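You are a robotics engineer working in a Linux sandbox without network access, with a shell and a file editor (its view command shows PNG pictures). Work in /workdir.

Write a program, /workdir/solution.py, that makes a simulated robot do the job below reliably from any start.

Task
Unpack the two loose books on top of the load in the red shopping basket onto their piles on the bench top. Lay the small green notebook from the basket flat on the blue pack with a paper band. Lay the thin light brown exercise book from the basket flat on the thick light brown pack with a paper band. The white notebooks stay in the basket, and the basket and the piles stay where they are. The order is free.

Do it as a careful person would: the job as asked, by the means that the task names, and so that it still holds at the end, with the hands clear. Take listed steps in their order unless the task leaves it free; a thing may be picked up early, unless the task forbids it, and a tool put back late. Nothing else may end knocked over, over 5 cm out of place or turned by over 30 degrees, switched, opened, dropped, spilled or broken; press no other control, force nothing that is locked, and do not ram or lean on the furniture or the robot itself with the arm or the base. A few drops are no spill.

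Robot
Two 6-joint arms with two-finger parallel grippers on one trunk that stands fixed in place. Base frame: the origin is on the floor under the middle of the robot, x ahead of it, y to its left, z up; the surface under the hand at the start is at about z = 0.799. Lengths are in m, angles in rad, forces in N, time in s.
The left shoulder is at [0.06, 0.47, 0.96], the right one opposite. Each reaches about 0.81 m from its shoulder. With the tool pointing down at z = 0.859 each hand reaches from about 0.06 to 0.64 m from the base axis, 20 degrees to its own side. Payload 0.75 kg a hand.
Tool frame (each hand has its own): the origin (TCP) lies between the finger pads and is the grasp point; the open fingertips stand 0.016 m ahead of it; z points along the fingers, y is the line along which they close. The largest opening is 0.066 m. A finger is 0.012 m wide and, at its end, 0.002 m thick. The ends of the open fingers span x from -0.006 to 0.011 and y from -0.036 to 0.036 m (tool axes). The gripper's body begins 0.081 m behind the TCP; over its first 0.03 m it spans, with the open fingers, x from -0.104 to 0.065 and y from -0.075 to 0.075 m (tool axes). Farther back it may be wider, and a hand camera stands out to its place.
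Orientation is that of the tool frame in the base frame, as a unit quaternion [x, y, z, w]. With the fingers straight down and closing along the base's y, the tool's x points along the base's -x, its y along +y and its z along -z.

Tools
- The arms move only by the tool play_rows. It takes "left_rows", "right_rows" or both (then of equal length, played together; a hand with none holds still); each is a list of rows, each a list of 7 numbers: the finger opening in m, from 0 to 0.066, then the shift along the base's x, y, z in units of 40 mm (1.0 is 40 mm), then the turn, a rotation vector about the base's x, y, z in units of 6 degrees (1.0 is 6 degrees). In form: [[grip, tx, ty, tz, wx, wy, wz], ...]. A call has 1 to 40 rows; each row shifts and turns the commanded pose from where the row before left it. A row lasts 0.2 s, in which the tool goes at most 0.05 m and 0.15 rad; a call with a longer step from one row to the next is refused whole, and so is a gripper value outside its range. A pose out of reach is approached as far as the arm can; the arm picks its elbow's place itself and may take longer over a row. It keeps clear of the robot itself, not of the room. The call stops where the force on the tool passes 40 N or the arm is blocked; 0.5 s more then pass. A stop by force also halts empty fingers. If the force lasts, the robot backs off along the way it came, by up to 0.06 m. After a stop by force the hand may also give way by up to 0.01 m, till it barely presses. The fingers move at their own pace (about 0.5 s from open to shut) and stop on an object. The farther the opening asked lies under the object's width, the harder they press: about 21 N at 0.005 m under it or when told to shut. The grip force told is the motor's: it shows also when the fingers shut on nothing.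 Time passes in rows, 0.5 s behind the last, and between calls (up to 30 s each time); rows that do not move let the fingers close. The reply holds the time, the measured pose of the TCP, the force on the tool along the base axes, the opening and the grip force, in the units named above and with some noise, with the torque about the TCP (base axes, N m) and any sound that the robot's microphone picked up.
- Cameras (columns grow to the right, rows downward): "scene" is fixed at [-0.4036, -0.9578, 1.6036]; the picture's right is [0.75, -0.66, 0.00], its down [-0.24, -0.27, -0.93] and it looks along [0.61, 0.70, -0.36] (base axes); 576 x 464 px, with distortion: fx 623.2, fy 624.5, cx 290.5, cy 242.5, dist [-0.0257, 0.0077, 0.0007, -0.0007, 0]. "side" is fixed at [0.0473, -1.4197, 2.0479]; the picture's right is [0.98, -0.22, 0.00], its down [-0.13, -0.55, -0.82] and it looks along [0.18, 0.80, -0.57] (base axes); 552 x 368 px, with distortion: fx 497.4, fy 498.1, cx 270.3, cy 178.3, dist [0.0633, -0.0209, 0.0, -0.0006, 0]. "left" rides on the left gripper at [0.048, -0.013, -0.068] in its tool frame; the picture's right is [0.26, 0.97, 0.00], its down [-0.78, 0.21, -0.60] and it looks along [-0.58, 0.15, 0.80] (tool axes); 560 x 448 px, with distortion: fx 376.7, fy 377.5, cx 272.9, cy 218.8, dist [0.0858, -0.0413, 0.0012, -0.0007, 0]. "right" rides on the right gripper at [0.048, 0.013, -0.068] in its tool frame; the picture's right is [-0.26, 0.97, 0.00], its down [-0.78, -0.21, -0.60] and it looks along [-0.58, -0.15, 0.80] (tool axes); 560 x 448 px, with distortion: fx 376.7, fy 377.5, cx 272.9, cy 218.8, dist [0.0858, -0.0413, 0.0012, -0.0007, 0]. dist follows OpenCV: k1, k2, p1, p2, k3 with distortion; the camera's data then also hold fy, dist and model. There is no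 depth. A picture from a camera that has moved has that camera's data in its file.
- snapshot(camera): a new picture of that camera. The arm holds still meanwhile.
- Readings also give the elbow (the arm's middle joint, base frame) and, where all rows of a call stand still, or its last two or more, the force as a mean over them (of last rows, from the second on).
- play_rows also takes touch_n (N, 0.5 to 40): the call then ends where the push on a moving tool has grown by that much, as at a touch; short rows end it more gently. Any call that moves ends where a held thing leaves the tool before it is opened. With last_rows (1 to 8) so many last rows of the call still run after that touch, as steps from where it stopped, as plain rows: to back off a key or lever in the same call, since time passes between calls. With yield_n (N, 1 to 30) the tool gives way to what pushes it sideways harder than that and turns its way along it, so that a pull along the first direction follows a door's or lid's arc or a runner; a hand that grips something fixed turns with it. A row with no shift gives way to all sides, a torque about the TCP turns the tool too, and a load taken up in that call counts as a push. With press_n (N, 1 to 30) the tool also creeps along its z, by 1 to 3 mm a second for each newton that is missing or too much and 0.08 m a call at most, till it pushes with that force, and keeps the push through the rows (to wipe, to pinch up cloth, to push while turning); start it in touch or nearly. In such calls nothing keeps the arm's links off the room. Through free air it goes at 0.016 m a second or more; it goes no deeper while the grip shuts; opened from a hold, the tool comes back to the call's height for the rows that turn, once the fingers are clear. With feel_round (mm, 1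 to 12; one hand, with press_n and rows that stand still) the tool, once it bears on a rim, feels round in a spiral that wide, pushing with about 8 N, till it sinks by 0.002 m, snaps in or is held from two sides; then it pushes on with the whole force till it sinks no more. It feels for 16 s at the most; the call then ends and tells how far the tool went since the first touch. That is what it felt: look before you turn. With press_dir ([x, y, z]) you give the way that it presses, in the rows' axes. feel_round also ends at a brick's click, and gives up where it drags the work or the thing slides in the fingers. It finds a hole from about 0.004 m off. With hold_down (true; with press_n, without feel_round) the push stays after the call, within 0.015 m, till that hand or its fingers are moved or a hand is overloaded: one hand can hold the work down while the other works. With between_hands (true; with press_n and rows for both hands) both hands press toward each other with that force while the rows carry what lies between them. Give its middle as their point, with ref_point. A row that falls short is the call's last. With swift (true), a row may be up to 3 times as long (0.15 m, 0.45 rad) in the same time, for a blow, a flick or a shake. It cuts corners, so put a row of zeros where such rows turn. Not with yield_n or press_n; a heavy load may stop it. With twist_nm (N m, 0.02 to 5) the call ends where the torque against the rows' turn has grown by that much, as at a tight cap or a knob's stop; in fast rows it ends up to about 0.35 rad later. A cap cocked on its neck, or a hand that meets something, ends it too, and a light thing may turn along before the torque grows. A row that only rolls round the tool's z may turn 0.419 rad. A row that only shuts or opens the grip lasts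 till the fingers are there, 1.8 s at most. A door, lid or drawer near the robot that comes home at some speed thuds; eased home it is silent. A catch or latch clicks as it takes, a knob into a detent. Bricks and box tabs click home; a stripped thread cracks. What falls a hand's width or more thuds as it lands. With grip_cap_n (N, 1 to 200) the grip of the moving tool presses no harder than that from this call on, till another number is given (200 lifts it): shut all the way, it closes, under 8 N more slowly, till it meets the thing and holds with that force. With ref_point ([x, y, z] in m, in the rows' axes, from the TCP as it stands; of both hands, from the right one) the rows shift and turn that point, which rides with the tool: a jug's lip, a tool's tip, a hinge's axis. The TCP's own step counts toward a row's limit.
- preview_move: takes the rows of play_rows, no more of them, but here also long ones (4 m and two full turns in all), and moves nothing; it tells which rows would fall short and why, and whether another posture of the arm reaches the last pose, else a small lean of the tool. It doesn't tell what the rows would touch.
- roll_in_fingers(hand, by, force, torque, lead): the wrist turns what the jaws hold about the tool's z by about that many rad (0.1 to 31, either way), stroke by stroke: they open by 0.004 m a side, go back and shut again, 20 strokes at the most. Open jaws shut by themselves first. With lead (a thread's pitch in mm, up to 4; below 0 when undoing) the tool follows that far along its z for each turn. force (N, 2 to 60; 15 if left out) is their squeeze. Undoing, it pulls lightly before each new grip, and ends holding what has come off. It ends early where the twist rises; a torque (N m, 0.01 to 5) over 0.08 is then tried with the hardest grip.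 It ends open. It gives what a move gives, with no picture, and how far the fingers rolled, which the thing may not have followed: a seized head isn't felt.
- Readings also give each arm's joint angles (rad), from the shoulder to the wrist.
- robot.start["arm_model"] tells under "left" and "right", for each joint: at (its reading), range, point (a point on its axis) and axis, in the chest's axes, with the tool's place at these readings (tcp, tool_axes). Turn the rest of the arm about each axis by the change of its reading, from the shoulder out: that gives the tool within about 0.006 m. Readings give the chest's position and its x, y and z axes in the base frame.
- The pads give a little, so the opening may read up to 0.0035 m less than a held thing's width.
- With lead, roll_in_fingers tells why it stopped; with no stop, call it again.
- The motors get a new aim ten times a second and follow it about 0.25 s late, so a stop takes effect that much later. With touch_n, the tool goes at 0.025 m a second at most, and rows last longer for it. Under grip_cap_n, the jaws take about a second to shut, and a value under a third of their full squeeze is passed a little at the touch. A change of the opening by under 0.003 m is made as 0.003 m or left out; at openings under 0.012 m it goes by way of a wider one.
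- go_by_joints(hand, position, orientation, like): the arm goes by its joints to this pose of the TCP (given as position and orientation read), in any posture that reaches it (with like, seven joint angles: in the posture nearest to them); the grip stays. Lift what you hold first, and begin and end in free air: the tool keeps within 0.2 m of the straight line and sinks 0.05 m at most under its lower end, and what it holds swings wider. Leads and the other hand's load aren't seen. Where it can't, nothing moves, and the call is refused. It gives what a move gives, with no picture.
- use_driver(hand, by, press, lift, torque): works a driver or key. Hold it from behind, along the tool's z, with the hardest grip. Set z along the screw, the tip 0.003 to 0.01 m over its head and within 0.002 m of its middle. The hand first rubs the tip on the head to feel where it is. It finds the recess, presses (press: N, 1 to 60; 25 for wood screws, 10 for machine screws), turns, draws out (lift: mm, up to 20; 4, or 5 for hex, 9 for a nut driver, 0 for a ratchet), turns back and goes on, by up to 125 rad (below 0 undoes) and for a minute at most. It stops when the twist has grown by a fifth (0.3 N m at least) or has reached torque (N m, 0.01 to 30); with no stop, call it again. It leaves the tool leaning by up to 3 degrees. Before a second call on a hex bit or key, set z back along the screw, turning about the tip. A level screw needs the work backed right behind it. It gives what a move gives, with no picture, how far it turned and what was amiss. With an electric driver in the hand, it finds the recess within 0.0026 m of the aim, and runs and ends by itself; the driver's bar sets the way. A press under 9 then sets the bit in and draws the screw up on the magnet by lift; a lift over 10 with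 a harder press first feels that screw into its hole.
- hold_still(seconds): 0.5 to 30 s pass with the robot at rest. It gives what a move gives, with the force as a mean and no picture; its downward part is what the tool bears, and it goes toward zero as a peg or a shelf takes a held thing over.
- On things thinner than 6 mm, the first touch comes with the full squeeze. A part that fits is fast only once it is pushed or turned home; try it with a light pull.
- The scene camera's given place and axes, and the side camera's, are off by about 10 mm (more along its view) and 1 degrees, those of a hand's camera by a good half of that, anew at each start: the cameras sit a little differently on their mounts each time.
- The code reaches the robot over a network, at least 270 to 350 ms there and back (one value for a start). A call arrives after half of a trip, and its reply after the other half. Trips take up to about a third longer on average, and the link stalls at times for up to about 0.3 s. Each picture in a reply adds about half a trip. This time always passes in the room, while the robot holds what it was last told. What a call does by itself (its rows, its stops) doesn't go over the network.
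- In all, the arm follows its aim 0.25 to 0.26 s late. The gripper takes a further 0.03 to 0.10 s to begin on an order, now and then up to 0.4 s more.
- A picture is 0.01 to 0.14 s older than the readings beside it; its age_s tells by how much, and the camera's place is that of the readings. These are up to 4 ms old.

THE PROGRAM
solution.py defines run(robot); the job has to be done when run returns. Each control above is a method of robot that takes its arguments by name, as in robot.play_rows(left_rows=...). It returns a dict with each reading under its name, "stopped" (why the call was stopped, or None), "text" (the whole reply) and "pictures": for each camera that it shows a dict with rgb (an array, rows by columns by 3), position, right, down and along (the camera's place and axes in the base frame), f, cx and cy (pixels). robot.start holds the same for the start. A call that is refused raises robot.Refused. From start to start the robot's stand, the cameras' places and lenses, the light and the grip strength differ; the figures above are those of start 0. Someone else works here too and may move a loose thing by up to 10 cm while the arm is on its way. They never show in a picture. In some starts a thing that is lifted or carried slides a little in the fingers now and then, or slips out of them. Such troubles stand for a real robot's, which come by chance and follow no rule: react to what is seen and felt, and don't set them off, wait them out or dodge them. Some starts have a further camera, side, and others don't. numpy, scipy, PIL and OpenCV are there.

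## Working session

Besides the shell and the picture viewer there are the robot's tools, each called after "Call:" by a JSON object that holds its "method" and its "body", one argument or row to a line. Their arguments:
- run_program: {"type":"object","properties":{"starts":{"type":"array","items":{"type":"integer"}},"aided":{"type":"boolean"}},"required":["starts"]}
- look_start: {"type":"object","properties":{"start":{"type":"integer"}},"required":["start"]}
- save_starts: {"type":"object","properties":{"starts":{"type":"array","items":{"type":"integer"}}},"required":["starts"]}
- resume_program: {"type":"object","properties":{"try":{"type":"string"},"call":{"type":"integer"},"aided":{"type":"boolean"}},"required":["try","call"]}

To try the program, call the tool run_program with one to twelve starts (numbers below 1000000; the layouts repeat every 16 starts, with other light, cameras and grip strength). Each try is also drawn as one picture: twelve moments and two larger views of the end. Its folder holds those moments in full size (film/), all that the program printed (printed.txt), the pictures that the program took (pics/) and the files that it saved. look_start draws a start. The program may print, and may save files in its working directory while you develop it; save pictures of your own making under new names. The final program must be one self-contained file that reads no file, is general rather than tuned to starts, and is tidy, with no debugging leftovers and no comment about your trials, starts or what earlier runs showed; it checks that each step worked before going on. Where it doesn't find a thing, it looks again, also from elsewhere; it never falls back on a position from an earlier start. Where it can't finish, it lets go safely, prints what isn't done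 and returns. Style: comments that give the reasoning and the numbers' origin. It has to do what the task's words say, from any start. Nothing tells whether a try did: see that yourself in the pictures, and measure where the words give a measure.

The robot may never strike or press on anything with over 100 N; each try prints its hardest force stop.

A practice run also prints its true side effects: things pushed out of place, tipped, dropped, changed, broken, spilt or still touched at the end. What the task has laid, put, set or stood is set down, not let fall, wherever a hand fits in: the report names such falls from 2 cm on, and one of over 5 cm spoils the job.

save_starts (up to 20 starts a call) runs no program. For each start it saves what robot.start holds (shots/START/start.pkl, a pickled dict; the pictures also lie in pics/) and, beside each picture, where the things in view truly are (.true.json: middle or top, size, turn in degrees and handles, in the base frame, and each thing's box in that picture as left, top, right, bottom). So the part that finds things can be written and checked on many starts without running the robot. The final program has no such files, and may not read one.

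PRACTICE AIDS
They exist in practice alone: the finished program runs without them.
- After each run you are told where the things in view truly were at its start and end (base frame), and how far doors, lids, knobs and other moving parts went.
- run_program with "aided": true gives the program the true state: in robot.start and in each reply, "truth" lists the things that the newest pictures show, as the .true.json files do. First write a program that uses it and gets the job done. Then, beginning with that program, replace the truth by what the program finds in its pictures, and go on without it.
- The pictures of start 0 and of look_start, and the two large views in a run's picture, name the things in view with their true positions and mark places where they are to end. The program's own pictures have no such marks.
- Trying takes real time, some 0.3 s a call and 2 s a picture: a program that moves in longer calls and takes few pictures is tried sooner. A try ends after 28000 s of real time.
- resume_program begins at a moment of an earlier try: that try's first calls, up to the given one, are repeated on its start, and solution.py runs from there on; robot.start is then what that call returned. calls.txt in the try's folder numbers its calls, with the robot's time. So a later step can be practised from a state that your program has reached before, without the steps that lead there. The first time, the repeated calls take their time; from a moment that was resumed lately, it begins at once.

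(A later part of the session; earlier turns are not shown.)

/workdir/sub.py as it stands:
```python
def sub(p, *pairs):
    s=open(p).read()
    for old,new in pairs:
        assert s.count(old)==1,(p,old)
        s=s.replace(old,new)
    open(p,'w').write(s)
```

```bash
cd /workdir && cat src/a_head.py src/c_hand.py
```

```text
"""Unpack the two loose books from the shopping basket onto their packs.

Everything is measured with the hand cameras. The edges of the covers, seen from several
places, give both where the books and packs lie and how far the arms' readings are off.
Each arm then serves the pile on its own side of the basket.
"""
from collections import namedtuple
from itertools import combinations, product

import cv2
import numpy as np
from scipy.linalg import block_diag
from scipy.spatial.transform import Rotation

DEG = np.pi / 180
UP = np.array([0.0, 0.0, 1.0])

# From the robot's data.
WIDE = 0.066                    # largest opening
TIP_AHEAD = 0.016               # fingertips ahead of the TCP
MOVING = [0, 1, 3, 4, 5, 6]     # the third of the seven listed joints never turns
ON_TOP = np.pi / 2              # the roll that puts the camera over fingers that lie side by side

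# Rough heights of the bench, of a full basket on it and of the piles. They only aim the search
# and keep the waypoints clear; every place that is touched comes from the pictures.
BENCH = 0.8
LOAD = BENCH + 0.39
PILES = BENCH + 0.13

# The wedge-shaped finger, as its outline shows in the hand cameras.
TIP_ASIDE = 0.0037      # middle of the tip along the tool's x
TIP_HALF = 0.005        # half width of the tip
TIP_THICK = 0.0013
BACK_SLOPE = 0.43       # growth of the thickness per length
FACE_SLOPE = 0.076      # the inner face recedes by this much per length
FLANK_SLOPES = (0.21, 0.30)     # growth of the width towards the tool's +x and -x
TIP = np.array([TIP_ASIDE, 0.0, TIP_AHEAD])


# ---------------------------------------------------------------- geometry

def unit(v):
    return v / np.linalg.norm(v, axis=-1, keepdims=True)


def turn(vector):
    return Rotation.from_rotvec(vector).as_matrix()


def turn_between(start, end):
    """Rotation vector, in base axes, that takes one orientation to another."""
    return Rotation.from_matrix(end @ start.T).as_rotvec()


def heading(yaw):
    return np.array([np.cos(yaw), np.sin(yaw), 0.0])


def wrap(angle, period=2 * np.pi):
    return (angle + period / 2) % period - period / 2


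NEAR = 0    # the number of a cover's near edge


class Cover:
    """The top face of a book or pack: middle (3), tilt (2), yaw, length, width."""

    def __init__(self, numbers, towards=None):
        """With towards, the length is taken along the side that points most nearly that way."""
        self.middle = np.array(numbers[:3])
        self.yaw, self.length, self.width = numbers[5:]
        quarters = 0 if towards is None else round((towards - self.yaw) / (np.pi / 2))
        self.yaw += quarters * np.pi / 2
        if quarters % 2:
            self.length, self.width = self.width, self.length
        self.axes = turn([*numbers[3:5], 0]) @ turn(self.yaw * UP)

    def point(self, along, across=0.0, above=0.0):
        return self.middle + self.axes @ [along, across, above]

    def corners(self):
        """Anticlockwise from above, so that edges 0 to 3 are near, right, far and left."""
        return np.array([self.point(a * self.length / 2, b * self.width / 2)
                         for a, b in ((-1, 1), (-1, -1), (1, -1), (1, 1))])


# ---------------------------------------------------------------- arms

class Trouble(Exception):
    """A step did not work."""


# Rough joint angles that pick one of an arm's postures. With the forearm rolled a quarter
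# turn the wrist swings the level tool sideways: outwards from an arm that reaches in to the
# middle (AHEAD), or inwards from an arm that stands out to its side (INWARD).
AHEAD = np.array([1.1, 0.0, 0, 1.5, 1.57, -1.1, 0.0])
INWARD = np.array([-0.4, 0.2, 0, 1.9, 1.3, 1.7, -0.6])


class Hand:
    """One arm with its gripper and camera. Its poses are those of the fingertips' middle,
    corrected by the estimated errors of the readings."""

    def __init__(self, robot, name, estimate):
        self.robot, self.name, self.estimate = robot, name, estimate
        self.inward = 1 if name == "right" else -1      # sign of y towards the middle
        self.model = robot.start["arm_model"][name]
        self.chest = np.array(robot.start["chest position"])
        self.shoulder = self.chest + self.model["point"][1]
        self.grip = WIDE
        # The errors are mostly offsets of the joints, largest in the wrist. What is left is
        # a shift (base axes) and a turn (tool axes).
        spread = [0.3 * DEG] * 3 + [1.7 * DEG] * 3 + [0.003] * 3 + [0.6 * DEG] * 3
        estimate.add(name, np.zeros(12), np.diag(np.square(spread)))
        self.joints = np.array(robot.start[name + "_joint angles"])
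        self.read(robot.start)
        self.told_place, self.told_axes = self.read_place, self.read_axes
        first = Picture(robot.start["pictures"][name])
        self.given_seat = self.read_axes.T @ (first.place - self.read_place)
        self.camera_axes = self.read_axes.T @ first.axes
        self.seat = self.given_seat
        self.finger_pictures = [first]

    def read(self, reply):
        joints = np.array(reply[self.name + "_joint angles"])
        # Play and sag change as the arm moves: about 1.3 mm and 0.2 degrees over one radian.
        wander = np.sqrt(np.linalg.norm(joints - self.joints))
        self.estimate.loosen(self.name, wander * np.repeat([0, 0, 0.0013, 0.2 * DEG], 3))
        self.joints = joints
        self.read_place = np.array(reply[self.name + "_position"])
        self.read_axes = Rotation.from_quat(reply[self.name + "_orientation"]).as_matrix()
        self.opening = reply[self.name + "_opening"]
        self.jacobian = self.forward(joints)[2]
        if reply.get("stopped"):
            self.told_place, self.told_axes = self.read_place, self.read_axes
            raise Trouble("the %s arm was stopped: %s" % (self.name, reply["stopped"]))

    # Kinematics

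    def forward(self, joints):
        """Place and axes of the TCP at these joint angles, and the Jacobian."""
        axes, shift, hinges = np.eye(3), self.chest, []
        for i in MOVING:
            point, axis = np.array(self.model["point"][i]), unit(np.array(self.model["axis"][i]))
            hinges.append((shift + axes @ point, axes @ axis))
            swing = turn(axis * (joints[i] - self.model["at"][i]))
            shift, axes = shift + axes @ (point - swing @ point), axes @ swing
        place = shift + axes @ self.model["tcp"]
        jacobian = np.array([[*np.cross(axis, place - point), *axis] for point, axis in hinges]).T
        tool = Rotation.from_matrix(np.transpose(self.model["tool_axes"])).as_matrix()
        return place, axes @ tool, jacobian

    def inverse(self, tip, axes, like, room=0.04):
        """Joint readings that truly give this pose, or None if it is not within reach with
        that much room left in every joint."""
        errors = self.estimate[self.name]
        place, axes = tip - axes @ TIP - errors[6:9], axes @ turn(-errors[9:])
        joints = np.array(like, float)
        for _ in range(60):
            here, facing, jacobian = self.forward(joints)
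            miss = np.append(place - here, turn_between(facing, axes))
            if np.abs(miss).max() < 2e-4:
                break
            step = np.linalg.solve(jacobian.T @ jacobian + 1e-4 * np.eye(6), jacobian.T @ miss)
            joints[MOVING] += step / max(1, np.abs(step).max() / 0.3)
        else:
            return None
        joints[MOVING] -= errors[:6]
        low, high = np.transpose(self.model["range"])
        left = np.minimum(joints - low, high - joints)[MOVING].min()
        # A nearly straight elbow gains little reach by turning, so it needs much more room.
        return joints if left > room and joints[3] > 7 * room else None

    def tcp(self, errors):
        """True place and axes of the TCP, given the errors of the readings."""
        twist = self.jacobian @ errors[:6]
        return (self.read_place + twist[:3] + errors[6:9],
                turn(twist[3:]) @ self.read_axes @ turn(errors[9:]))

    @property
    def axes(self):
        return self.tcp(self.estimate[self.name])[1]

    @property
    def tip(self):
        place, axes = self.tcp(self.estimate[self.name])
        return place + axes @ TIP

    @property
    def reaches_ahead(self):
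        """Whether the arm is in the posture AHEAD, as the sign of the wrist's bend tells."""
        return self.joints[5] < 0

    def level(self, yaw, pitch=0.0, roll=0.0):
        """Tool axes pointing along yaw and down by pitch. Without roll one finger lies over
        the other, and the camera is on the upper side of the grip."""
        ahead = np.cos(pitch) * heading(yaw) - np.sin(pitch) * UP
        aside = self.inward * heading(yaw + np.pi / 2)
        return turn(self.inward * roll * ahead) @ np.column_stack(
            [aside, np.cross(ahead, aside), ahead])

    # Motion

    def play(self, openings, twists, **options):
        """Plays rows of an opening and a twist (shift and turn) each."""
        for twist in twists:
            self.told_place = self.told_place + twist[:3]
            self.told_axes = turn(twist[3:]) @ self.told_axes
        rows = np.column_stack([openings, twists / np.repeat([0.04, 6 * DEG], 3)]).tolist()
        for first in range(0, len(rows), 40):
            options[self.name + "_rows"] = rows[first:first + 40]
            reply = self.robot.play_rows(**options)
            self.read(reply)
            if "approached as far as the arm can" in reply["text"]:
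                raise Trouble("the %s arm fell short" % self.name)

    def slack(self, twist):
        """The step of the command that takes up the friction of the joints that a move reverses.

        Without it the tool would sink or rise by up to 2 cm before the shoulder breaks loose.
        """
        to_joints = np.linalg.pinv(self.jacobian, 1e-2)
        lead = to_joints @ np.append(self.told_place - self.read_place,
                                     turn_between(self.read_axes, self.told_axes))
        halfway = self.joints.copy()
        halfway[MOVING] += to_joints @ twist / 2
        way = (np.linalg.pinv(self.forward(halfway)[2], 1e-2) @ twist)[1:3]
        # The leads of command over reading at which shoulder and elbow slide, either way. The
        # shoulder's friction grows with its load, and so with the wrist's distance.
        wrist = self.read_place - 0.2 * self.read_axes[:, 2] - self.shoulder
        low, high = (-0.093 * np.linalg.norm(wrist[:2]), -0.014), (-0.005, 0.001)
        missing = np.where(way > 0, high, low) - np.clip(lead[1:3], low, high)
        return self.jacobian[:, 1:3] @ (missing * (np.abs(way) > 0.003))

    def shift(self, shift, spin=(0, 0, 0), pace=0.02, grip=None):
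        """A straight move by pace metres a row, during which the fingers go evenly to grip."""
        twist = np.append(shift, spin)
        count = int(max(np.linalg.norm(shift) / pace, np.linalg.norm(spin) / 0.1)) + 1
        openings = np.linspace(self.grip, self.grip if grip is None else grip, count + 1)
        self.grip = openings[-1]
        self.play(openings, np.array([self.slack(twist)] + count * [twist / count]))

    def wipe(self, shift, spin, force):
        """Sinks onto what lies just under the fingertips, and moves while it presses on that."""
        count = int(max(np.linalg.norm(shift) / 0.005, np.linalg.norm(spin) / 0.1)) + 1
        # Eight rows at rest let the tool sink by 2 cm, and the force build up.
        twists = np.array(8 * [np.zeros(6)] + count * [np.append(shift, spin) / count])
        self.play(len(twists) * [self.grip], twists, press_n=force, press_dir=[0, 0, -1])
        # The press has moved the command by an unknown amount.
        self.told_place, self.told_axes = self.read_place, self.read_axes

        self.grip = opening
        self.play(2 * [opening], np.zeros((2, 6)))

    def move(self, tip, axes=None, pace=0.02, grip=None):
        """A straight move. It starts from the readings, so it also takes out the sag."""
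        spin = np.zeros(3) if axes is None else turn_between(self.axes, axes)
        lever = self.axes @ TIP
        self.shift(tip - self.tip + lever - turn(spin) @ lever, spin, pace, grip)

    def settle(self, tip, axes=None, within=0.002, tries=4, pace=0.02):
        """Repeats a move till the joints' friction no longer holds the tool off its goal."""
        for repeat in range(tries):
            self.move(tip, axes, pace)
            miss = tip - self.tip
            if (np.abs(miss) < within).all():
                return
            # Friction alone leaves a few millimetres; more means that something is in the way.
            if repeat and np.linalg.norm(miss) > 0.012:
                self.shift(self.read_place - self.told_place)
                raise Trouble("the %s hand is held up" % self.name)

    def first_in_reach(self, options, pose, like):
        """The first of the options whose pose leaves the joints room for corrections."""
        for option in options:
            if self.inverse(*pose(option), like, room=0.1) is not None:
                return option
        raise Trouble("the %s arm does not reach" % self.name)

    def swing(self, joints):
        """Goes to joint angles along a straight line in joint space."""
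        place, axes, _ = self.forward(joints)
        try:
            reply = self.robot.go_by_joints(
                hand=self.name, position=place.tolist(), like=joints.tolist(),
                orientation=Rotation.from_matrix(axes).as_quat().tolist())
        except self.robot.Refused:
            # Long swings are refused for bulging too far; their halves bulge less.
            if np.abs(joints - self.joints).max() < 0.2:
                raise
            self.swing((joints + self.joints) / 2)
            self.swing(joints)
        else:
            self.told_place, self.told_axes = place, axes
            self.read(reply)

    def go(self, tip, axes, like=None):
        joints = self.inverse(tip, axes, self.joints if like is None else like)
        if joints is None:
            raise Trouble("a pose is out of the %s arm's reach" % self.name)
        self.swing(joints)

    # Seeing

    def viewpoint(self, target, axes, distance):
        """The tip's place from which the target shows between and above the open fingers."""
        sight = axes @ self.camera_axes @ unit(np.array([-0.03 * self.inward, -0.18, 1]))
        return target - distance * sight + axes @ (TIP - self.seat)

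    def aim(self, target, distance, yaw, pitch, roll=0.0, like=None):
        """Points the camera at the target, from as near to the pose asked as the arm reaches.

        Tells whether there was such a pose.
        """
        changes = product((0, -1, 1, -2, 2, -3, 3), (0, 1, 2), (0, -1, 1, -2))
        for sideways, steeper, farther in sorted(changes, key=np.linalg.norm):
            axes = self.level(yaw + 8 * DEG * sideways, pitch + 6 * DEG * steeper, roll)
            joints = self.inverse(self.viewpoint(target, axes, distance * 1.08 ** farther), axes,
                                  self.joints if like is None else like)
            if joints is not None:
                self.swing(joints)
                return True
        return False

    def snapshot(self):
        picture = Picture(self.robot.snapshot(camera=self.name)["pictures"][self.name])
        # The picture carries the newest reading of the pose.
        self.read_axes = picture.axes @ self.camera_axes.T
        self.read_place = picture.place - self.read_axes @ self.given_seat
        if self.grip == WIDE and len(self.finger_pictures) < 3:
            self.finger_pictures.append(picture)
            self.seat = seat_of_camera(self.finger_pictures, self.given_seat, self.camera_axes)
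        for side in (-1, 1):
            points = np.vstack([finger_points(self.opening, side, back) for back in (0, 0.07)])
            picture.hide((points - self.seat) @ self.camera_axes)
        return picture

    def camera(self, errors):
        place, axes = self.tcp(errors)
        return place + axes @ self.seat, axes @ self.camera_axes

    def seen(self, errors, numbers):
        """A cover's corners in the camera's frame."""
        place, axes = self.camera(errors)
        return (Cover(numbers).corners() - place) @ axes

    def fit(self, estimate, thing, picture, fewest, edges=None):
        """Refines the estimate by the cover's edges in this picture; fewest of them must show.

        Returns None if the cover is not where the estimate has it.
        """
        names = (self.name, thing.name)
        eye, cover = self.camera(estimate[self.name])[0], Cover(estimate[thing.name])
        edges = edges or plain_edges(thing, cover, eye)
        # An edge is found to about a pixel, but the books of a pack lie some 2 mm out of line.
        ragged = 0.002 * thing.banded * picture.lens[0, 0] / np.linalg.norm(cover.middle - eye)

        def misses(lines, noise=1.0):
            """Distances in pixels from the ends of the lines to the cover's edges."""
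            def function(errors, numbers):
                corners = self.seen(errors, numbers)
                planes = np.cross(corners, np.roll(corners, -1, axis=0))
                planes *= picture.lens[0, 0] / np.linalg.norm(planes[:, :2], axis=1)[:, None]
                return np.concatenate([ends @ planes[k] for k, ends in lines.items()]) / noise
            return function

        best = estimate
        for last in (False, False, True):
            corners = self.seen(best[self.name], best[thing.name])
            likeness = picture.likeness(thing, corners)
            lines, lost = {}, 0
            for k in edges:
                pixels = picture.edge_pixels(corners[k], corners[(k + 1) % 4])
                if len(pixels) < 8:
                    continue
                _, slope = best.slope(names, misses({k: picture.rays(pixels[[0, -1]])}))
                doubt = np.sqrt(np.diag(slope @ best.covariance @ slope.T).max())
                ends, support = picture.find_edge(pixels, int(min(8 + 3 * doubt, 35)), likeness)
                due = sample(picture.clear, pixels).sum()
                if ends is not None and support > 0.3 * due:
                    lines[k] = ends
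                elif due >= 15:
                    lost += 1
            if len(lines) < fewest or (last and lost > thing.banded):
                return None
            best, misfit = estimate.updated(names, misses(lines, np.hypot(1, ragged)))
        # Eight residuals at the most: a chi-square of 40 is far beyond what noise explains.
        return best if misfit < 40 else None

    def track(self, thing, fewest=2, edges=None):
        """Takes a picture; tells whether the thing is still in place, and refines that place."""
        return self.adopt(self.fit(self.estimate, thing, self.snapshot(), fewest, edges))

    def track_end(self, book, pack):
        """Tracks a book on a pack by its near edge alone, whose ends tell its place sideways."""
        estimate, picture = self.estimate, self.snapshot()
        if not self.adopt(self.fit(estimate, book, picture, 1, [NEAR])):
            return False
        corners, beneath = (self.seen(estimate[self.name], estimate[each.name])
                            for each in (book, pack))
        share = picture.edge_shift(*corners[:2], picture.likeness(book, corners), beneath)
        cover = Cover(estimate[book.name])
        estimate.relocate(book, cover.point(0, -share * cover.width), cover.yaw, 0.002, 0)
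        return True

    def spot(self, thing):
        """Takes a picture and searches all of it; tells whether the thing was found."""
        picture = self.snapshot()
        known = thing.name in self.estimate
        size = self.estimate[thing.name][6:] if known else np.array([thing.length, thing.width])
        for numbers in candidates(picture, *self.camera(self.estimate[self.name]), thing, *size):
            if thing.length < 1.1 * thing.width:
                numbers[5] = wrap(numbers[5], np.pi / 2)
            trial = self.estimate.copy()
            if not known:
                # Sizes vary mostly by a common factor.
                trial.add(thing.name, numbers, block_diag(
                    np.zeros((6, 6)),
                    thing.doubt ** 2 * (np.outer(size, size) + 0.2 * np.diag(size ** 2))))
            trial.relocate(thing, numbers[:3], numbers[5], 0.05, 0.05)
            if self.adopt(self.fit(trial, thing, picture, fewest=3)):
                return True
        return False

    def adopt(self, fitted):
        if fitted is not None:
            self.estimate.take(fitted)
        return fitted is not None
```

```bash
cd /workdir && cat src/d_job.py
```

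```text
# ---------------------------------------------------------------- the job

class Errand:
    """One hand takes one book from the basket to its pack.

    The books are wider than the grip, so they are taken by their faces where they stick out
    over the load, and set down with that end sticking out over the pack. A push on the edge
    then brings them home.
    """

    STANDOFF = 0.012    # fingertips to pack; its edge is known to about half of that
    SUPPORT = 0.030     # a book's middle comes this far inside the pack's edge, so as not to tip
    PUSH_GAP = 0.010    # a push ends this far short of the pack, to spare it and the basket
    CENTRED = 0.012     # a book within this of where it should lie is left alone

    def __init__(self, hand, book, pack):
        self.hand, self.book, self.pack = hand, book, pack
        self.estimate, self.inward = hand.estimate, hand.inward
        self.place = "free"     # the hand is at the "load", at the "pile" or in "free" air
        self.trail = []         # the poses through which the book has gone in to the pack
        self.laid = False       # the book has left the hand over the pack
        self.retry = False      # the book may no longer lie as it did at first
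        self.limit = None       # the farthest point to which the fingertips may go over the load
        self.depth = 0.0        # how far the fingers reach over the book
        self.skew = 0.0         # yaw of the tool against the book
        self.askew = 0.0        # yaw of the book against the pack as it is set down

    @property
    def pile(self):
        """The pack, with its length leading from this arm's side towards the basket."""
        return Cover(self.estimate[self.pack.name], self.inward * np.pi / 2)

    @property
    def loose(self):
        """The book, with its length leading away from the hand."""
        return Cover(self.estimate[self.book.name], self.pile.yaw if self.laid else 0.0)

    @property
    def offset(self):
        """From the pack's middle to the book's, along the pack and across it."""
        return ((self.loose.middle - self.pile.middle) @ self.pile.axes)[:2]

    @property
    def holding(self):
        return self.hand.grip == 0 and self.hand.opening > self.book.thick / 2

    def check_hold(self):
        if not self.holding:
            raise Trouble("the %s is not in the grip" % self.book.name)

    # Two waypoints, nearer to the robot than the basket and higher than its load. The wrist
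    # changes from one posture to the other between them.

    def to_side(self):
        self.hand.go(np.array([0.34, -self.inward * 0.47, LOAD + 0.06]),
                     self.hand.level(self.inward * 55 * DEG), INWARD)
        self.place = "free"

    def to_middle(self):
        self.hand.go(np.array([0.29, -self.inward * 0.25, LOAD + 0.08]),
                     self.hand.level(self.inward * 10 * DEG), AHEAD)
        self.place = "free"

    # Finding

    def find_pack(self):
        """Searches this arm's side of the bench; tells whether the pack is there."""
        hand, inward = self.hand, self.inward
        self.to_side()
        for (y, yaw, pitch), x in product(((0.32, 70, 35), (0.34, 50, 50), (0.45, 70, 35)),
                                          (0.47, 0.39, 0.55)):
            hand.aim(np.array([x, -inward * y, PILES]), 0.37,
                     inward * yaw * DEG, pitch * DEG, ON_TOP)
            before = self.estimate.copy()
            found = hand.spot(self.pack) and self.measure_pack()
            if found:
                break
            self.estimate.take(before)
        self.to_side()
        return found

    def measure_pack(self):
        """Views from steep to flat give the pack's height, and bear out that it is one."""
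        hand, seen = self.hand, 0
        for distance, aside, pitch in ((0.36, 30, 50), (0.33, 10, 20), (0.27, 10, 5)):
            yaw = self.pile.yaw - self.inward * aside * DEG
            if hand.aim(self.pile.middle, distance, yaw, pitch * DEG, ON_TOP):
                seen += hand.track(self.pack)
        return seen >= 2

    def find_book(self):
        hand = self.hand
        self.to_middle()
        for (yaw, pitch), (x, y) in product(((42, 32), (25, 42)),
                                            ((0.5, 0), (0.58, 0), (0.48, 0.1), (0.48, -0.1))):
            if hand.aim(np.array([x, y, LOAD]), 0.33, self.inward * yaw * DEG, pitch * DEG):
                if hand.spot(self.book):
                    return
        raise Trouble("the %s is not to be seen on the load" % self.book.name)

    def confirm(self):
        if not self.hand.track(self.book):
            raise Trouble("the %s is not where it was" % self.book.name)
        if self.limit is None or not self.retry:
            # The books stick out by 2.5 cm and more, the upper, thicker one farthest.
            self.limit = self.at_edge(0.015 + 1.2 * self.book.thick, 0)

    # Picking up

    def at_edge(self, depth, above, aside=0.0):
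        """A point that far in from the middle of the book's near edge."""
        return self.loose.point(depth - self.loose.length / 2, -self.inward * aside, above)

    def facing(self, skew):
        return self.hand.level(self.loose.yaw + skew)

    def approach(self):
        """Comes up to the book's near edge, and looks on the way whether it is still there."""
        hand, inward = self.hand, self.inward
        hand.aim(self.loose.point(-0.03), 0.23, self.loose.yaw + inward * 33 * DEG, 25 * DEG)
        self.confirm()
        # Square on is best, but a tool that points more along the arm reaches farther.
        angles = inward * DEG * np.arange(0, 31, 3)
        self.skew = hand.first_in_reach(
            angles, lambda skew: (self.at_edge(0.03, 0.06), self.facing(skew)), AHEAD)
        self.askew = hand.first_in_reach(
            -angles, lambda askew: self.laying(0.06, 0, askew), INWARD)
        hand.go(self.at_edge(-0.05, 0.04, 0.03), self.facing(inward * 13 * DEG))
        self.confirm()
        self.place, self.depth = "load", -0.03
        hand.settle(self.at_edge(self.depth, 0.012), self.facing(self.skew), within=0.004)
        self.confirm()

    def straddle(self, depth):
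        """Takes the open fingers to that depth, one over and one under the book."""
        hand, thick = self.hand, self.book.thick
        # The basket's rim is close below, so most of the play goes above the book.
        opening = thick + 0.018
        above = opening / 2 - thick - (0.002 + 0.3 * thick)
        hand.move(self.at_edge(self.depth, above), self.facing(self.skew), 0.004, opening)
        # The play is only a few millimetres, so the height is put right every 2 cm.
        stages = int(abs(depth - self.depth) / 0.02) + 1
        for self.depth in np.linspace(self.depth, depth, stages + 1)[1:]:
            hand.settle(self.at_edge(self.depth, above), self.facing(self.skew),
                        within=np.array([0.003, 0.004, 0.0015]), pace=0.008, tries=3)

    def pinch(self, depth):
        self.straddle(depth)
        self.hand.set_grip(0)
        self.check_hold()
        if self.hand.opening > self.book.thick + 0.003:
            self.limit = self.at_edge(depth - 0.007, 0)
            raise Trouble("the grip has caught more than the %s" % self.book.name)

    def draw_out(self, distance):
        """Lifts the book clear of what lies under it, and sets it down that much nearer."""
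        hand, cover = self.hand, self.loose
        hand.move(self.at_edge(self.depth, 0.010), pace=0.005)
        self.estimate.relocate(self.book, cover.point(-distance), cover.yaw, 0.004, 0)
        hand.settle(self.at_edge(self.depth, 0.010), within=0.004, pace=0.008)
        self.put_down()

    def put_down(self):
        self.check_hold()
        self.hand.settle(self.at_edge(self.depth, -self.book.thick / 2), pace=0.005, tries=2)

    def lift(self):
        self.hand.shift(0.02 * UP, pace=0.006)
        self.hand.shift(0.04 * UP, pace=0.01)
        self.check_hold()

    def pick_up(self):
        """Held only by the little that sticks out, a book levers the fingers apart. So it is
        drawn out first, and then taken as near to its middle as setting it down allows."""
        self.find_book()
        self.approach()
        room = (self.limit - self.at_edge(0, 0)) @ self.loose.axes[:, 0]
        deep = self.loose.length / 2 - self.STANDOFF - self.SUPPORT
        if room < 0.008:
            raise Trouble("the %s no longer sticks out over the load" % self.book.name)
        self.pinch(min(room, deep))
        if room < deep - 0.008:
            self.draw_out(deep - room)
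            self.pinch(deep)
        self.lift()

    # Laying down

    def laying(self, above, outward, askew):
        """The pose that holds the book that far above its place on the pack, with the whole arm
        swung outward about its base. Moving in by that joint alone keeps the height steady."""
        hand, pile = self.hand, self.pile
        tip = pile.point(-pile.length / 2 - self.STANDOFF, 0, above + self.book.thick / 2)
        tip -= hand.shoulder
        swing = turn(-self.inward * outward / np.linalg.norm(tip[:2]) * UP)
        return hand.shoulder + swing @ tip, swing @ hand.level(pile.yaw + self.skew + askew)

    def carry(self):
        for leg in (self.to_middle, self.to_side):
            leg()
            self.check_hold()

    def slide_in(self):
        """The basket's rim and handle hang over the inner half of the pack. So the book comes
        down with its far end over the outer quarter, and goes in under them 2 cm high."""
        outward = self.loose.length - self.depth - self.STANDOFF - self.pile.length / 4
        self.trail = [self.laying(0.15, outward + 0.02, self.askew - self.inward * 10 * DEG)]
        self.hand.go(*self.trail[0])
        self.check_hold()
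        self.place = "pile"
        for above, share in ((0.05, 1), (0.02, 1), (0.02, 0.5), (0.02, 0)):
            pose = self.laying(above, share * outward, self.askew)
            self.hand.settle(*pose, within=0.004, pace=0.012)
            self.trail.append(pose)
            self.check_hold()

    def set_down(self):
        """Lowers the book till the pack bears it, and opens the fingers round it."""
        hand = self.hand
        # The aim lies under the pack's top by as much as that may be misjudged. The arm is soft,
        # so this presses with a few newtons only, and its reading then tells the true height.
        goal, axes = self.laying(-0.006, 0, self.askew)
        hand.move(goal, axes, pace=0.004)
        self.check_hold()
        self.note_laid(0.012)
        # The next pack down is close under the lower finger, so the hand rises while it opens.
        # That leaves 5 mm under the book and 3 cm over it.
        clear = hand.tip + 0.013 * UP
        hand.grip = self.book.thick
        hand.shift((clear - goal) * UP, pace=0.003, grip=self.book.thick + 0.036)
        if abs((clear - hand.tip)[2]) > 0.002:
            hand.shift((clear - hand.tip) * UP)

    def note_laid(self, doubt):
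        pile, yaw = self.pile, self.pile.yaw + self.askew
        x, y, _ = self.hand.tip + (self.loose.length / 2 - self.depth) * heading(yaw)
        self.estimate.relocate(
            self.book, [x, y, pile.middle[2] + self.book.thick], yaw, doubt, 0.004)
        self.laid = True

    def withdraw(self):
        hand = self.hand
        above = (hand.tip - self.laying(0, 0, self.askew)[0])[2]
        # The wedge-shaped lower finger gains room as it comes out, and sinks away from the book.
        hand.move(*self.laying(above - 0.006, self.depth + 0.025, self.askew), pace=0.01)
        hand.move(*self.laying(0.07, self.depth + 0.04, self.askew), grip=WIDE)
        self.place = "free"

    # Centring

    def look_at_laid(self):
        """Makes sure that the book lies level at the height of the pack's top, and finds where."""
        hand = self.hand
        distinct = self.book.hue is not self.pack.hue
        # On a pack of its own colour, only the end that sticks out shows for sure. A steep view
        # parts it from the pack's edge, and an aim short of it keeps the fingers from hiding it.
        along, usual = (-0.04, 20) if distinct else (-self.pile.length / 2 - 0.04, 50)
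        for distance, aside, pitch in ((0.30, 10, usual), (0.36, 30, 45), (0.33, 35, usual)):
            yaw = self.pile.yaw - self.inward * aside * DEG
            if hand.aim(self.pile.point(along), distance, yaw, pitch * DEG, ON_TOP):
                if (distinct and hand.track(self.book)) or hand.track_end(self.book, self.pack):
                    return
        raise Trouble("the %s is not seen lying on the %s" % (self.book.name, self.pack.name))

    def hover(self, tip):
        """Goes there with steep fingers, whose upright flanks a book cannot climb."""
        hand = self.hand
        axes = hand.first_in_reach(
            (hand.level(self.pile.yaw, pitch * DEG, ON_TOP) for pitch in (65, 75, 55)),
            lambda axes: (tip, axes), hand.joints)
        hand.go(tip, axes)
        return axes

    def stroke(self):
        """Where the middle of the book's near edge is, and the shift that it still needs."""
        pile, cover = self.pile, self.loose
        along, across = self.offset
        start = along - cover.length / 2
        distance = max(0, -start - max(cover.length / 2, pile.length / 2 + self.PUSH_GAP))
        # Two fingers steer a book as long as the line of the push through its middle passes
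        # between them, which allows a slant of about one in four.
        sideways = np.clip(-across, -distance / 4, distance / 4)
        return pile.point(start, across), pile.axes @ [distance, sideways, 0]

    def push(self):
        """Pushes the book's edge with both open fingers, which also squares it."""
        hand = self.hand
        ahead = heading(self.pile.yaw)
        edge, _ = self.stroke()
        axes = self.hover(edge - 0.025 * ahead + 0.04 * UP)
        # A look from here takes out what the readings are off in this posture.
        if not hand.track(self.book, 1, [NEAR]):
            raise Trouble("the %s's edge is not before the fingers" % self.book.name)
        edge, shift = self.stroke()
        # The tips go 8 mm under the book; the flanks then touch it 3 mm ahead of them.
        start = edge - 0.008 * UP - 0.003 * ahead
        self.place = "pile"
        hand.settle(start - 0.02 * ahead, axes, within=0.004)
        self.estimate.relocate(self.book, self.loose.middle + shift, self.pile.yaw, 0.012, 0)
        for share in (0.6, 1):
            hand.settle(start + share * shift, axes, within=0.003, tries=2, pace=0.006)
        self.leave_pile()

    def slide_across(self):
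        """Moves the book sideways, and turns it straight, with two fingertips on its cover."""
        hand, pile, cover, across = self.hand, self.pile, self.loose, self.offset[1]
        # Halfway between the two middles both fingers bear on book and pack, and 3.5 cm short of
        # them the camera is still clear of the basket's handle.
        spot = pile.point(-0.035, across / 2, self.book.thick)
        axes = self.hover(pile.point(-pile.length / 2 - 0.025, across / 2, 0.06))
        self.place = "pile"
        hand.move(spot + 0.03 * UP, axes)
        hand.settle(spot + 0.01 * UP, axes, within=0.004, pace=0.008)
        shift = -across * heading(pile.yaw + np.pi / 2)
        self.estimate.relocate(self.book, cover.middle + shift, pile.yaw, 0.012, 0)
        # A few times a book's weight of about 2 N lets the pads outhold paper on paper.
        hand.wipe(shift, wrap(pile.yaw - cover.yaw) * UP, force=6)
        hand.shift(0.04 * UP, pace=0.01)
        self.leave_pile()

    def leave_pile(self):
        """Backs out from under the basket's rim and handle, and rises."""
        pile = self.pile
        inside = (self.hand.tip - pile.point(-pile.length / 2)) @ heading(pile.yaw)
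        self.hand.shift(-(max(inside, 0) + 0.025) * heading(pile.yaw), pace=0.01)
        self.hand.shift(0.06 * UP)
        self.place = "free"

    def square_up(self):
        self.look_at_laid()
        for _ in range(4):
            if np.linalg.norm(self.stroke()[1]) > self.CENTRED:
                self.push()
            elif abs(self.offset[1]) > self.CENTRED:
                self.slide_across()
            else:
                break
            self.look_at_laid()
        if np.linalg.norm(self.offset) > self.SUPPORT:
            raise Trouble("the %s lies too far off the pack's middle" % self.book.name)

    # The whole errand

    def attempt(self):
        if not self.laid:
            if self.retry and not self.find_pack():
                raise Trouble("the %s is no longer to be seen" % self.pack.name)
            self.pick_up()
            self.carry()
            self.slide_in()
            self.set_down()
            self.withdraw()
        self.square_up()
        self.to_side()

    def recover(self):
        """Leaves the hand empty at a waypoint. A book that it holds goes back onto the load."""
        hand = self.hand
        self.retry = True
        if self.holding:
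            self.put_back()
        if self.place == "load":
            self.leave_load()
        elif self.place == "pile":
            if not self.laid:
                self.note_laid(0.03)
            if 0 < hand.grip < WIDE:
                self.withdraw()
            else:
                self.leave_pile()
        hand.set_grip(WIDE)
        if hand.reaches_ahead:
            self.to_middle()
        self.to_side()

    def put_back(self):
        hand = self.hand
        if self.place == "pile":
            while self.trail:
                hand.move(*self.trail.pop(), pace=0.012)
        if not hand.reaches_ahead:
            self.to_side()
        if self.place != "load":
            self.to_middle()
            hand.go(self.at_edge(self.depth, 0.06), self.facing(self.skew))
            self.place = "load"
            hand.settle(self.at_edge(self.depth, 0.015), self.facing(self.skew), within=0.003)
        self.put_down()
        self.straddle(self.depth)

    def leave_load(self):
        hand, ahead = self.hand, heading(self.loose.yaw)
        self.depth = (hand.tip - self.at_edge(0, 0)) @ ahead
        if hand.grip > 0 and self.depth > 0:
            self.straddle(-0.01)
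        hand.shift(-max(self.depth + 0.04, 0.01) * ahead, pace=0.01)
        hand.shift(0.05 * UP)
        self.place = "free"

    def works(self, step):
        try:
            return step() is not False
        except (Trouble, self.hand.robot.Refused) as trouble:
            print("Trouble: %s." % trouble)
            return False

    def run(self):
        """Tells whether the book has been seen lying on its pack."""
        for _ in range(3):
            if self.works(self.attempt):
                return True
            if not any(self.works(self.recover) for _ in range(3)):
                break
        return False


def run(robot):
    estimate = Estimate()
    hands = [Hand(robot, name, estimate) for name in ("right", "left")]
    # The notebook lies on the exercise book, so it goes first.
    for book, pack in ((NOTEBOOK, BLUE_PACK), (EXERCISE, BROWN_PACK)):
        # Each arm reaches only the pile on its own side of the basket.
        errands = (Errand(hand, book, pack) for hand in hands)
        errand = next((each for each in errands if each.works(each.find_pack)), None)
        if errand is None:
            print("Not done: the %s stays where it is; no %s was found." % (book.name, pack.name))
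        elif errand.run():
            print("The %s lies on the %s, %.0f mm off its middle."
                  % (book.name, pack.name, 1000 * np.linalg.norm(errand.offset)))
        else:
            print("Not done: the %s does not lie squarely on the %s." % (book.name, pack.name))
        hands.reverse()
```

```bash
cd /workdir && python3 - <<'E'
from sub import sub
sub('src/d_job.py', ("""    over the load, and set down with that end sticking out over the pack. A push on the edge
    then brings them home.
""", """    over the load, and set down with that end sticking out over the pack. A push on the edge
    then brings them home; one that has strayed sideways is slid back under two fingertips.
"""))
E
bash build.sh final && cp solution.py solution_final2.py && cat src/b_vision.py
```

```text
# ---------------------------------------------------------------- pictures

def greenness(tone):
    return tone[..., 1] - 0.35 * np.maximum(tone[..., 2] - 0.1, 0)


def brownness(tone):
    # The red basket is warm too, but lacks green.
    return 0.25 * tone[..., 2] + 2 * np.minimum(tone[..., 1], 0)


def blueness(tone):
    return -0.45 * tone[..., 2]


# The sizes are those of ordinary stationery (A5, and a square school book). They are only
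# first guesses, which the pictures correct. spread is how much the tone (see Picture) of one
# cover varies through print, grain and shade.
Thing = namedtuple("Thing", "name hue spread length width doubt thick banded")
NOTEBOOK = Thing("green notebook", greenness, (0.3, 0.05, 0.12), 0.21, 0.15, 0.03, 0.010, False)
EXERCISE = Thing("exercise book", brownness, (0.3, 0.07, 0.22), 0.185, 0.18, 0.07, 0.005, False)
BLUE_PACK = Thing("blue pack", blueness, (0.3, 0.07, 0.12), 0.21, 0.15, 0.03, 0.04, True)
BROWN_PACK = Thing("brown pack", brownness, (0.3, 0.07, 0.22), 0.21, 0.15, 0.03, 0.04, True)


def sample(image, pixels):
    """Interpolated values of an image at pixel positions (..., n, 2)."""
    pixels = np.asarray(pixels, np.float32)
    values = cv2.remap(image, pixels.reshape(-1, pixels.shape[-2], 2), None,
                       cv2.INTER_LINEAR, borderMode=cv2.BORDER_REPLICATE)
    return values.reshape(pixels.shape[:-1] + image.shape[2:])


def square(size):
    return np.ones((size, size), np.uint8)


class Picture:
    """One picture with its lens, and with the camera's place as it is read."""

    DARK = np.log(70)   # covers are lighter than this, fingers and handles darker
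    EDGE = 0.3          # the likeness (0 to 1) drops by more at an edge, and by less through grain

    def __init__(self, data):
        self.rgb = np.asarray(data["rgb"], np.float32)
        self.size = np.array(self.rgb.shape[1::-1])
        self.lens = np.array([[data["f"], 0, data["cx"]],
                              [0, data.get("fy", data["f"]), data["cy"]], [0, 0, 1.0]])
        self.distortion = np.array(data.get("dist", np.zeros(5)), float)
        self.place = np.array(data["position"], float)
        self.axes = Rotation.from_matrix(
            np.column_stack([data["right"], data["down"], data["along"]])).as_matrix()
        # Tone is lightness, green against magenta and warm against cool, in logarithms:
        # exposure and colour cast then only shift it. The 12 calms the grain in the dark.
        r, g, b = np.moveaxis(np.log(cv2.GaussianBlur(self.rgb, (0, 0), 0.8) + 12), 2, 0)
        self.tone = np.dstack([(r + g + b) / 3, g - (r + b) / 2, r - b])
        self.clear = np.zeros(r.shape, np.uint8)
        self.clear[6:-6, 6:-6] = 1

    def pixels(self, points):
        """Pixels of points given in the camera's frame."""
        flat = points[..., :2] / np.maximum(points[..., 2:], 1e-3)
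        # The lens polynomial holds only within the picture; the tangential terms are under
        # half a pixel.
        r2 = np.minimum((flat ** 2).sum(-1, keepdims=True), 1.2)
        k1, k2 = self.distortion[:2]
        return flat * (1 + k1 * r2 + k2 * r2 ** 2) * np.diag(self.lens)[:2] + self.lens[:2, 2]

    def rays(self, pixels):
        flat = cv2.undistortPoints(np.asarray(pixels, float).reshape(-1, 1, 2),
                                   self.lens, self.distortion)[:, 0]
        return np.column_stack([flat, np.ones(len(flat))])

    def area(self, points):
        """Mask of the convex hull of points given in the camera's frame."""
        mask = np.zeros_like(self.clear)
        hull = cv2.convexHull(np.int32(np.clip(self.pixels(points), -1e4, 1e4)))
        return cv2.fillConvexPoly(mask, hull, 1)

    def hide(self, points):
        self.clear &= 1 - cv2.dilate(self.area(points), square(13))

    def patches(self, thing):
        """Outlines and areas of the patches that have the thing's colour.

        The colour cast is unknown, so a whole ladder of thresholds is tried. A paper band
        parts a pack's top, so for packs the patches come in pairs.
        """
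        tone = cv2.GaussianBlur(self.tone, (0, 0), 1.0)
        hue = np.where((tone[..., 0] > self.DARK) & (self.clear > 0), thing.hue(tone), -1)
        for threshold in np.arange(0.02, 0.26, 0.02):
            mask = cv2.morphologyEx(np.uint8(hue > threshold), cv2.MORPH_OPEN, square(5))
            outlines, _ = cv2.findContours(mask, cv2.RETR_LIST, cv2.CHAIN_APPROX_SIMPLE)
            # Outer outlines come out with a negative area, holes with a positive one.
            outlines = [o[:, 0] for o in outlines if cv2.contourArea(o, True) < -150]
            outlines = sorted(outlines, key=cv2.contourArea)[-6:]
            for group in combinations(outlines, 2 if thing.banded else 1):
                yield group

    def likeness(self, thing, corners):
        """How well each pixel matches the tone of the cover expected at these corners."""
        near = cv2.dilate(self.area(corners), square(15))
        tones = self.tone[(near > 0) & (self.tone[..., 0] > self.DARK)]
        if len(tones) < 200:
            return np.zeros(self.clear.shape, np.float32)
        hue = thing.hue(tones)
        typical = np.median(tones[hue > np.percentile(hue, 95) - 0.05], axis=0)
        distance = (((self.tone - typical) / thing.spread) ** 2).sum(-1)
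        return np.float32(1 / (1 + (distance / 2) ** 2))

    def edge_pixels(self, start, end):
        """Pixels, 4 apart, along the part of an edge that falls in the picture."""
        points = start + np.linspace(0.02, 0.98, 400)[:, None] * (end - start)
        pixels = self.pixels(points)
        pixels = pixels[(points[:, 2] > 0.02) & ((pixels > 0) & (pixels < self.size)).all(1)]
        if len(pixels) < 2:
            return pixels
        run = np.append(0, np.cumsum(np.linalg.norm(np.diff(pixels, axis=0), axis=1)))
        return pixels[np.searchsorted(run, np.arange(0, run[-1], 4))]

    def drop(self, pixels, outward, likeness):
        """By how much the likeness falls off outward at these pixels."""
        return sample(np.float32(self.clear), pixels) * np.mean(
            [sample(likeness, pixels - k * outward) - sample(likeness, pixels + k * outward)
             for k in (1, 2.5, 4)], axis=0)

    def edge_shift(self, start, end, likeness, beneath):
        """By what share of its length an edge lies farther along its own line than expected.

        Where the line meets the cover beneath, given by its corners, a drop proves nothing.
        """
        pixels = self.pixels(start + np.linspace(-0.5, 1.5, 201)[:, None] * (end - start))
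        along = unit(pixels[150] - pixels[50])
        drop = self.drop(pixels, np.array([-along[1], along[0]]), likeness)
        telling = sample(1 - cv2.dilate(self.area(beneath), square(13)), pixels)
        # Hidden stretches count neither for nor against; of equal shifts the least is taken.
        votes = np.clip(drop / self.EDGE - 1, -1, telling) * sample(self.clear, pixels)
        shifts = np.linspace(-0.5, 0.5, 101)
        return shifts[(np.convolve(votes, np.ones(101), "valid") - 10 * np.abs(shifts)).argmax()]

    def find_edge(self, pixels, reach, likeness):
        """The straight edge, up to reach from the expected pixels, where the cover ends.

        Returns the rays to its two ends and the number of points that bear it out.
        """
        along = unit(pixels[-1] - pixels[0])
        outward = np.array([-along[1], along[0]])
        offsets = np.arange(-reach, reach + 1)
        grid = pixels[:, None] + offsets[:, None] * outward
        drop = self.drop(grid, outward, likeness)
        # Vote over offset and slant (9 degrees at the most).
        count = len(pixels)
        most = int(min(reach, 0.32 * count))
        slants = np.arange(-most, most + 1)[:, None, None] * np.linspace(-1, 1, count)
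        lines = np.clip(np.rint(np.arange(len(offsets))[:, None] + slants), 0, 2 * reach)
        lines = lines.astype(int).reshape(-1, count)
        # Of two lines that are about as good, the inner one is the cover's own edge, and the
        # outer one belongs to what lies under it.
        votes = drop[np.arange(count), lines].sum(1) * (1 - 0.004 * lines.mean(1))
        line = lines[votes.argmax()]
        found = grid[np.arange(count), line][drop[np.arange(count), line] > self.EDGE]
        if len(found) < 6:
            return None, 0
        # Move each point to where the colours on its two sides are mixed half and half.
        across = np.arange(-4, 4.1, 0.5)[:, None] * outward
        for _ in range(2):
            profile = np.mean([sample(self.rgb, found[:, None] + across + k * along)
                               for k in range(-2, 3)], axis=0)
            profile -= profile[:, -3:].mean(1, keepdims=True)
            step = profile[:, :3].mean(1, keepdims=True)
            share = (profile * step).sum(-1) / ((step ** 2).sum(-1) + 1e-6)
            found = found + 0.5 * (np.clip(share[:, 3:-3], 0, 1) - 0.5).sum(1)[:, None] * outward
        focal = self.lens[0, 0]
        flat = self.rays(found)[:, :2] * focal
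        way, through = cv2.fitLine(np.float32(flat), cv2.DIST_HUBER, 0.5, 0.01, 0.001).reshape(2, 2)
        run = ((flat - through) @ way)[np.abs((flat - through) @ [-way[1], way[0]]) < 1.2]
        if len(run) < 6:
            return None, 0
        ends = (through + np.outer([run.min(), run.max()], way)) / focal
        return np.column_stack([ends, [1, 1]]), len(run)


def candidates(picture, place, axes, thing, length, width):
    """Level rectangles of the thing's colour and shape, the best first, as cover numbers.

    A patch is cast onto a level plane 1 m under the camera; the size that the cover should
    have then tells its distance.
    """
    found = []
    for outlines in picture.patches(thing):
        rays = [picture.rays(outline) @ axes.T for outline in outlines]
        if max(ray[:, 2].max() for ray in rays) > -0.05:
            continue
        flats = [np.float32(ray[:, :2] / -ray[:, 2:]) for ray in rays]
        middle, sides, angle = cv2.minAreaRect(np.vstack(flats))
        areas = [cv2.contourArea(flat) for flat in flats]
        # The band hides about a seventh of a pack, and lies well inside its ends.
        fill = sum(areas) / (sides[0] * sides[1]) / (0.86 if thing.banded else 1)
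        depth = np.sqrt(length * width / (sides[0] * sides[1]))
        middle = place + depth * np.array([*middle, -1])
        if fill < 0.65 or min(areas) < 0.15 * sum(areas) or not 0.1 < middle[0] < 0.85:
            continue
        if abs(middle[1]) > 0.7 or not BENCH - 0.1 < middle[2] < BENCH + 0.5:
            continue
        for yaw, ratio in ((angle, sides[0] / sides[1]), (angle + 90, sides[1] / sides[0])):
            misshape = abs(np.log(ratio * width / length))
            if misshape < 0.3:
                found.append((abs(1 - fill) + 0.5 * misshape,
                              np.array([*middle, 0, 0, wrap(yaw * DEG, np.pi), length, width])))
    distinct = []
    for _, numbers in sorted(found, key=lambda item: item[0]):
        if all(np.linalg.norm(numbers[:3] - other[:3]) > 0.02 for other in distinct):
            distinct.append(numbers)
    return distinct[:3]


def plain_edges(thing, cover, eye):
    """The edges of a cover that cannot be mistaken from this place."""
    if not thing.banded:
        return [0, 1, 2, 3]
    along, across, above = (eye - cover.middle) @ cover.axes
    halves = np.tile([cover.length, cover.width], 2) / 2
    outside = np.array([-along, -across, along, across]) - halves
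    # A pack's tall spine has the colour of its top, so a long side counts only while it faces
    # away. In a view flatter than 30 degrees the band comes close to the far end.
    return np.flatnonzero(np.where(halves < halves.max(), outside < 0, above > -0.6 * outside))


def finger_points(opening, side, back):
    """The four corners of a finger's section, that far behind its tip, in the tool frame."""
    flanks = (TIP_HALF + FLANK_SLOPES[0] * back, -TIP_HALF - FLANK_SLOPES[1] * back)
    faces = (TIP_THICK + BACK_SLOPE * back, FACE_SLOPE * back)
    return np.array([[TIP_ASIDE + x, side * (opening / 2 + y), TIP_AHEAD - back]
                     for x, y in product(flanks, faces)])


def seat_of_camera(pictures, seat, axes):
    """Where a hand camera sits in the tool frame, from the outline of the open fingers.

    The given seat is off by several millimetres, more than the room under a book. The
    fingers are the one dark shape that all of the hand's pictures share.
    """
    picture = pictures[0]
    points, normals = [], []
    for side in (-1, 1):
        tip, root = ((finger_points(WIDE, side, back) - seat) @ axes for back in (0, 0.018))
        inside = picture.pixels(np.vstack([tip, root])).mean(0)
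        for start, end in ((root[0], tip[0]), (tip[1], tip[3]), (tip[3], root[3])):
            points.append(start + np.linspace(0.08, 0.92, 10)[:, None] * (end - start))
            pixels = picture.pixels(points[-1])
            normal = unit((pixels[-1] - pixels[0])[::-1] * [1, -1])
            normals += 10 * [normal * np.sign(normal @ (pixels.mean(0) - inside))]
    points, normals = np.vstack(points), np.array(normals)
    light = np.log(np.max([each.rgb.max(2) for each in pictures], axis=0) + 12)
    shift = np.zeros(3)
    # A coarse grid and a fine one; the error is largest along the view.
    for span, count, blur in ((0.013, 27, 2.5), (0.0015, 13, 0.8)):
        steps = np.linspace(-span, span, count)
        shifts = shift + np.stack(np.meshgrid(steps, steps, 2 * steps), -1).reshape(-1, 3)
        pixels = picture.pixels(points - shifts[:, None])
        soft = cv2.GaussianBlur(light, (0, 0), blur)
        rise = sample(soft, pixels + blur * normals) - sample(soft, pixels - blur * normals)
        unlikely = 0.01 * ((shifts / [0.004, 0.004, 0.009]) ** 2).sum(1)
        shift = shifts[(np.tanh(rise / 0.25).mean(1) - unlikely * (blur > 1)).argmax()]
    return seat + axes @ shift


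# ---------------------------------------------------------------- estimate

class Estimate:
    """One Gaussian over all unknowns: the covers, and the errors of the arms' readings."""

    def __init__(self):
        self.mean = np.zeros(0)
        self.covariance = np.zeros((0, 0))
        self.slots = {}

    def __contains__(self, name):
        return name in self.slots

    def __getitem__(self, name):
        return self.mean[self.slots[name]]

    def add(self, name, mean, covariance):
        self.slots[name] = len(self.mean) + np.arange(len(mean))
        self.mean = np.append(self.mean, mean)
        self.covariance = block_diag(self.covariance, covariance)

    def loosen(self, name, spread):
        slot = self.slots[name]
        self.covariance[slot, slot] += np.square(spread)

    def relocate(self, thing, middle, yaw, doubt, height_doubt):
        """Notes that a cover now lies level at about this place."""
        self.mean[self.slots[thing.name][:6]] = [*middle, 0, 0, yaw]
        # It may have turned by as much as moves its corners half as far as its middle.
        self.loosen(thing.name, [doubt, doubt, height_doubt, 0.2 * DEG, 0.2 * DEG, 4 * doubt, 0, 0])

    def copy(self):
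        other = Estimate()
        other.take(self)
        return other

    def take(self, other):
        self.mean, self.covariance = other.mean.copy(), other.covariance.copy()
        self.slots = dict(other.slots)

    def slope(self, names, function):
        """Value and Jacobian of a function of the named unknowns."""
        value = function(*(self[name] for name in names))
        jacobian = np.zeros((len(value), len(self.mean)))
        for index in np.concatenate([self.slots[name] for name in names]):
            self.mean[index] += 1e-6
            jacobian[:, index] = (function(*(self[name] for name in names)) - value) / 1e-6
            self.mean[index] -= 1e-6
        return value, jacobian

    def updated(self, names, residuals):
        """The estimate given that the residuals are unit noise, and their chi-square.

        This is an iterated Kalman update.
        """
        new = self.copy()
        for _ in range(4):
            value, jacobian = new.slope(names, residuals)
            surprise = jacobian @ (new.mean - self.mean) - value
            weight = np.linalg.inv(jacobian @ self.covariance @ jacobian.T + np.eye(len(value)))
            gain = self.covariance @ jacobian.T @ weight
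            new.mean = self.mean + gain @ surprise
        kept = np.eye(len(self.mean)) - gain @ jacobian
        new.covariance = kept @ self.covariance @ kept.T + gain @ gain.T
        return new, surprise @ weight @ surprise
```

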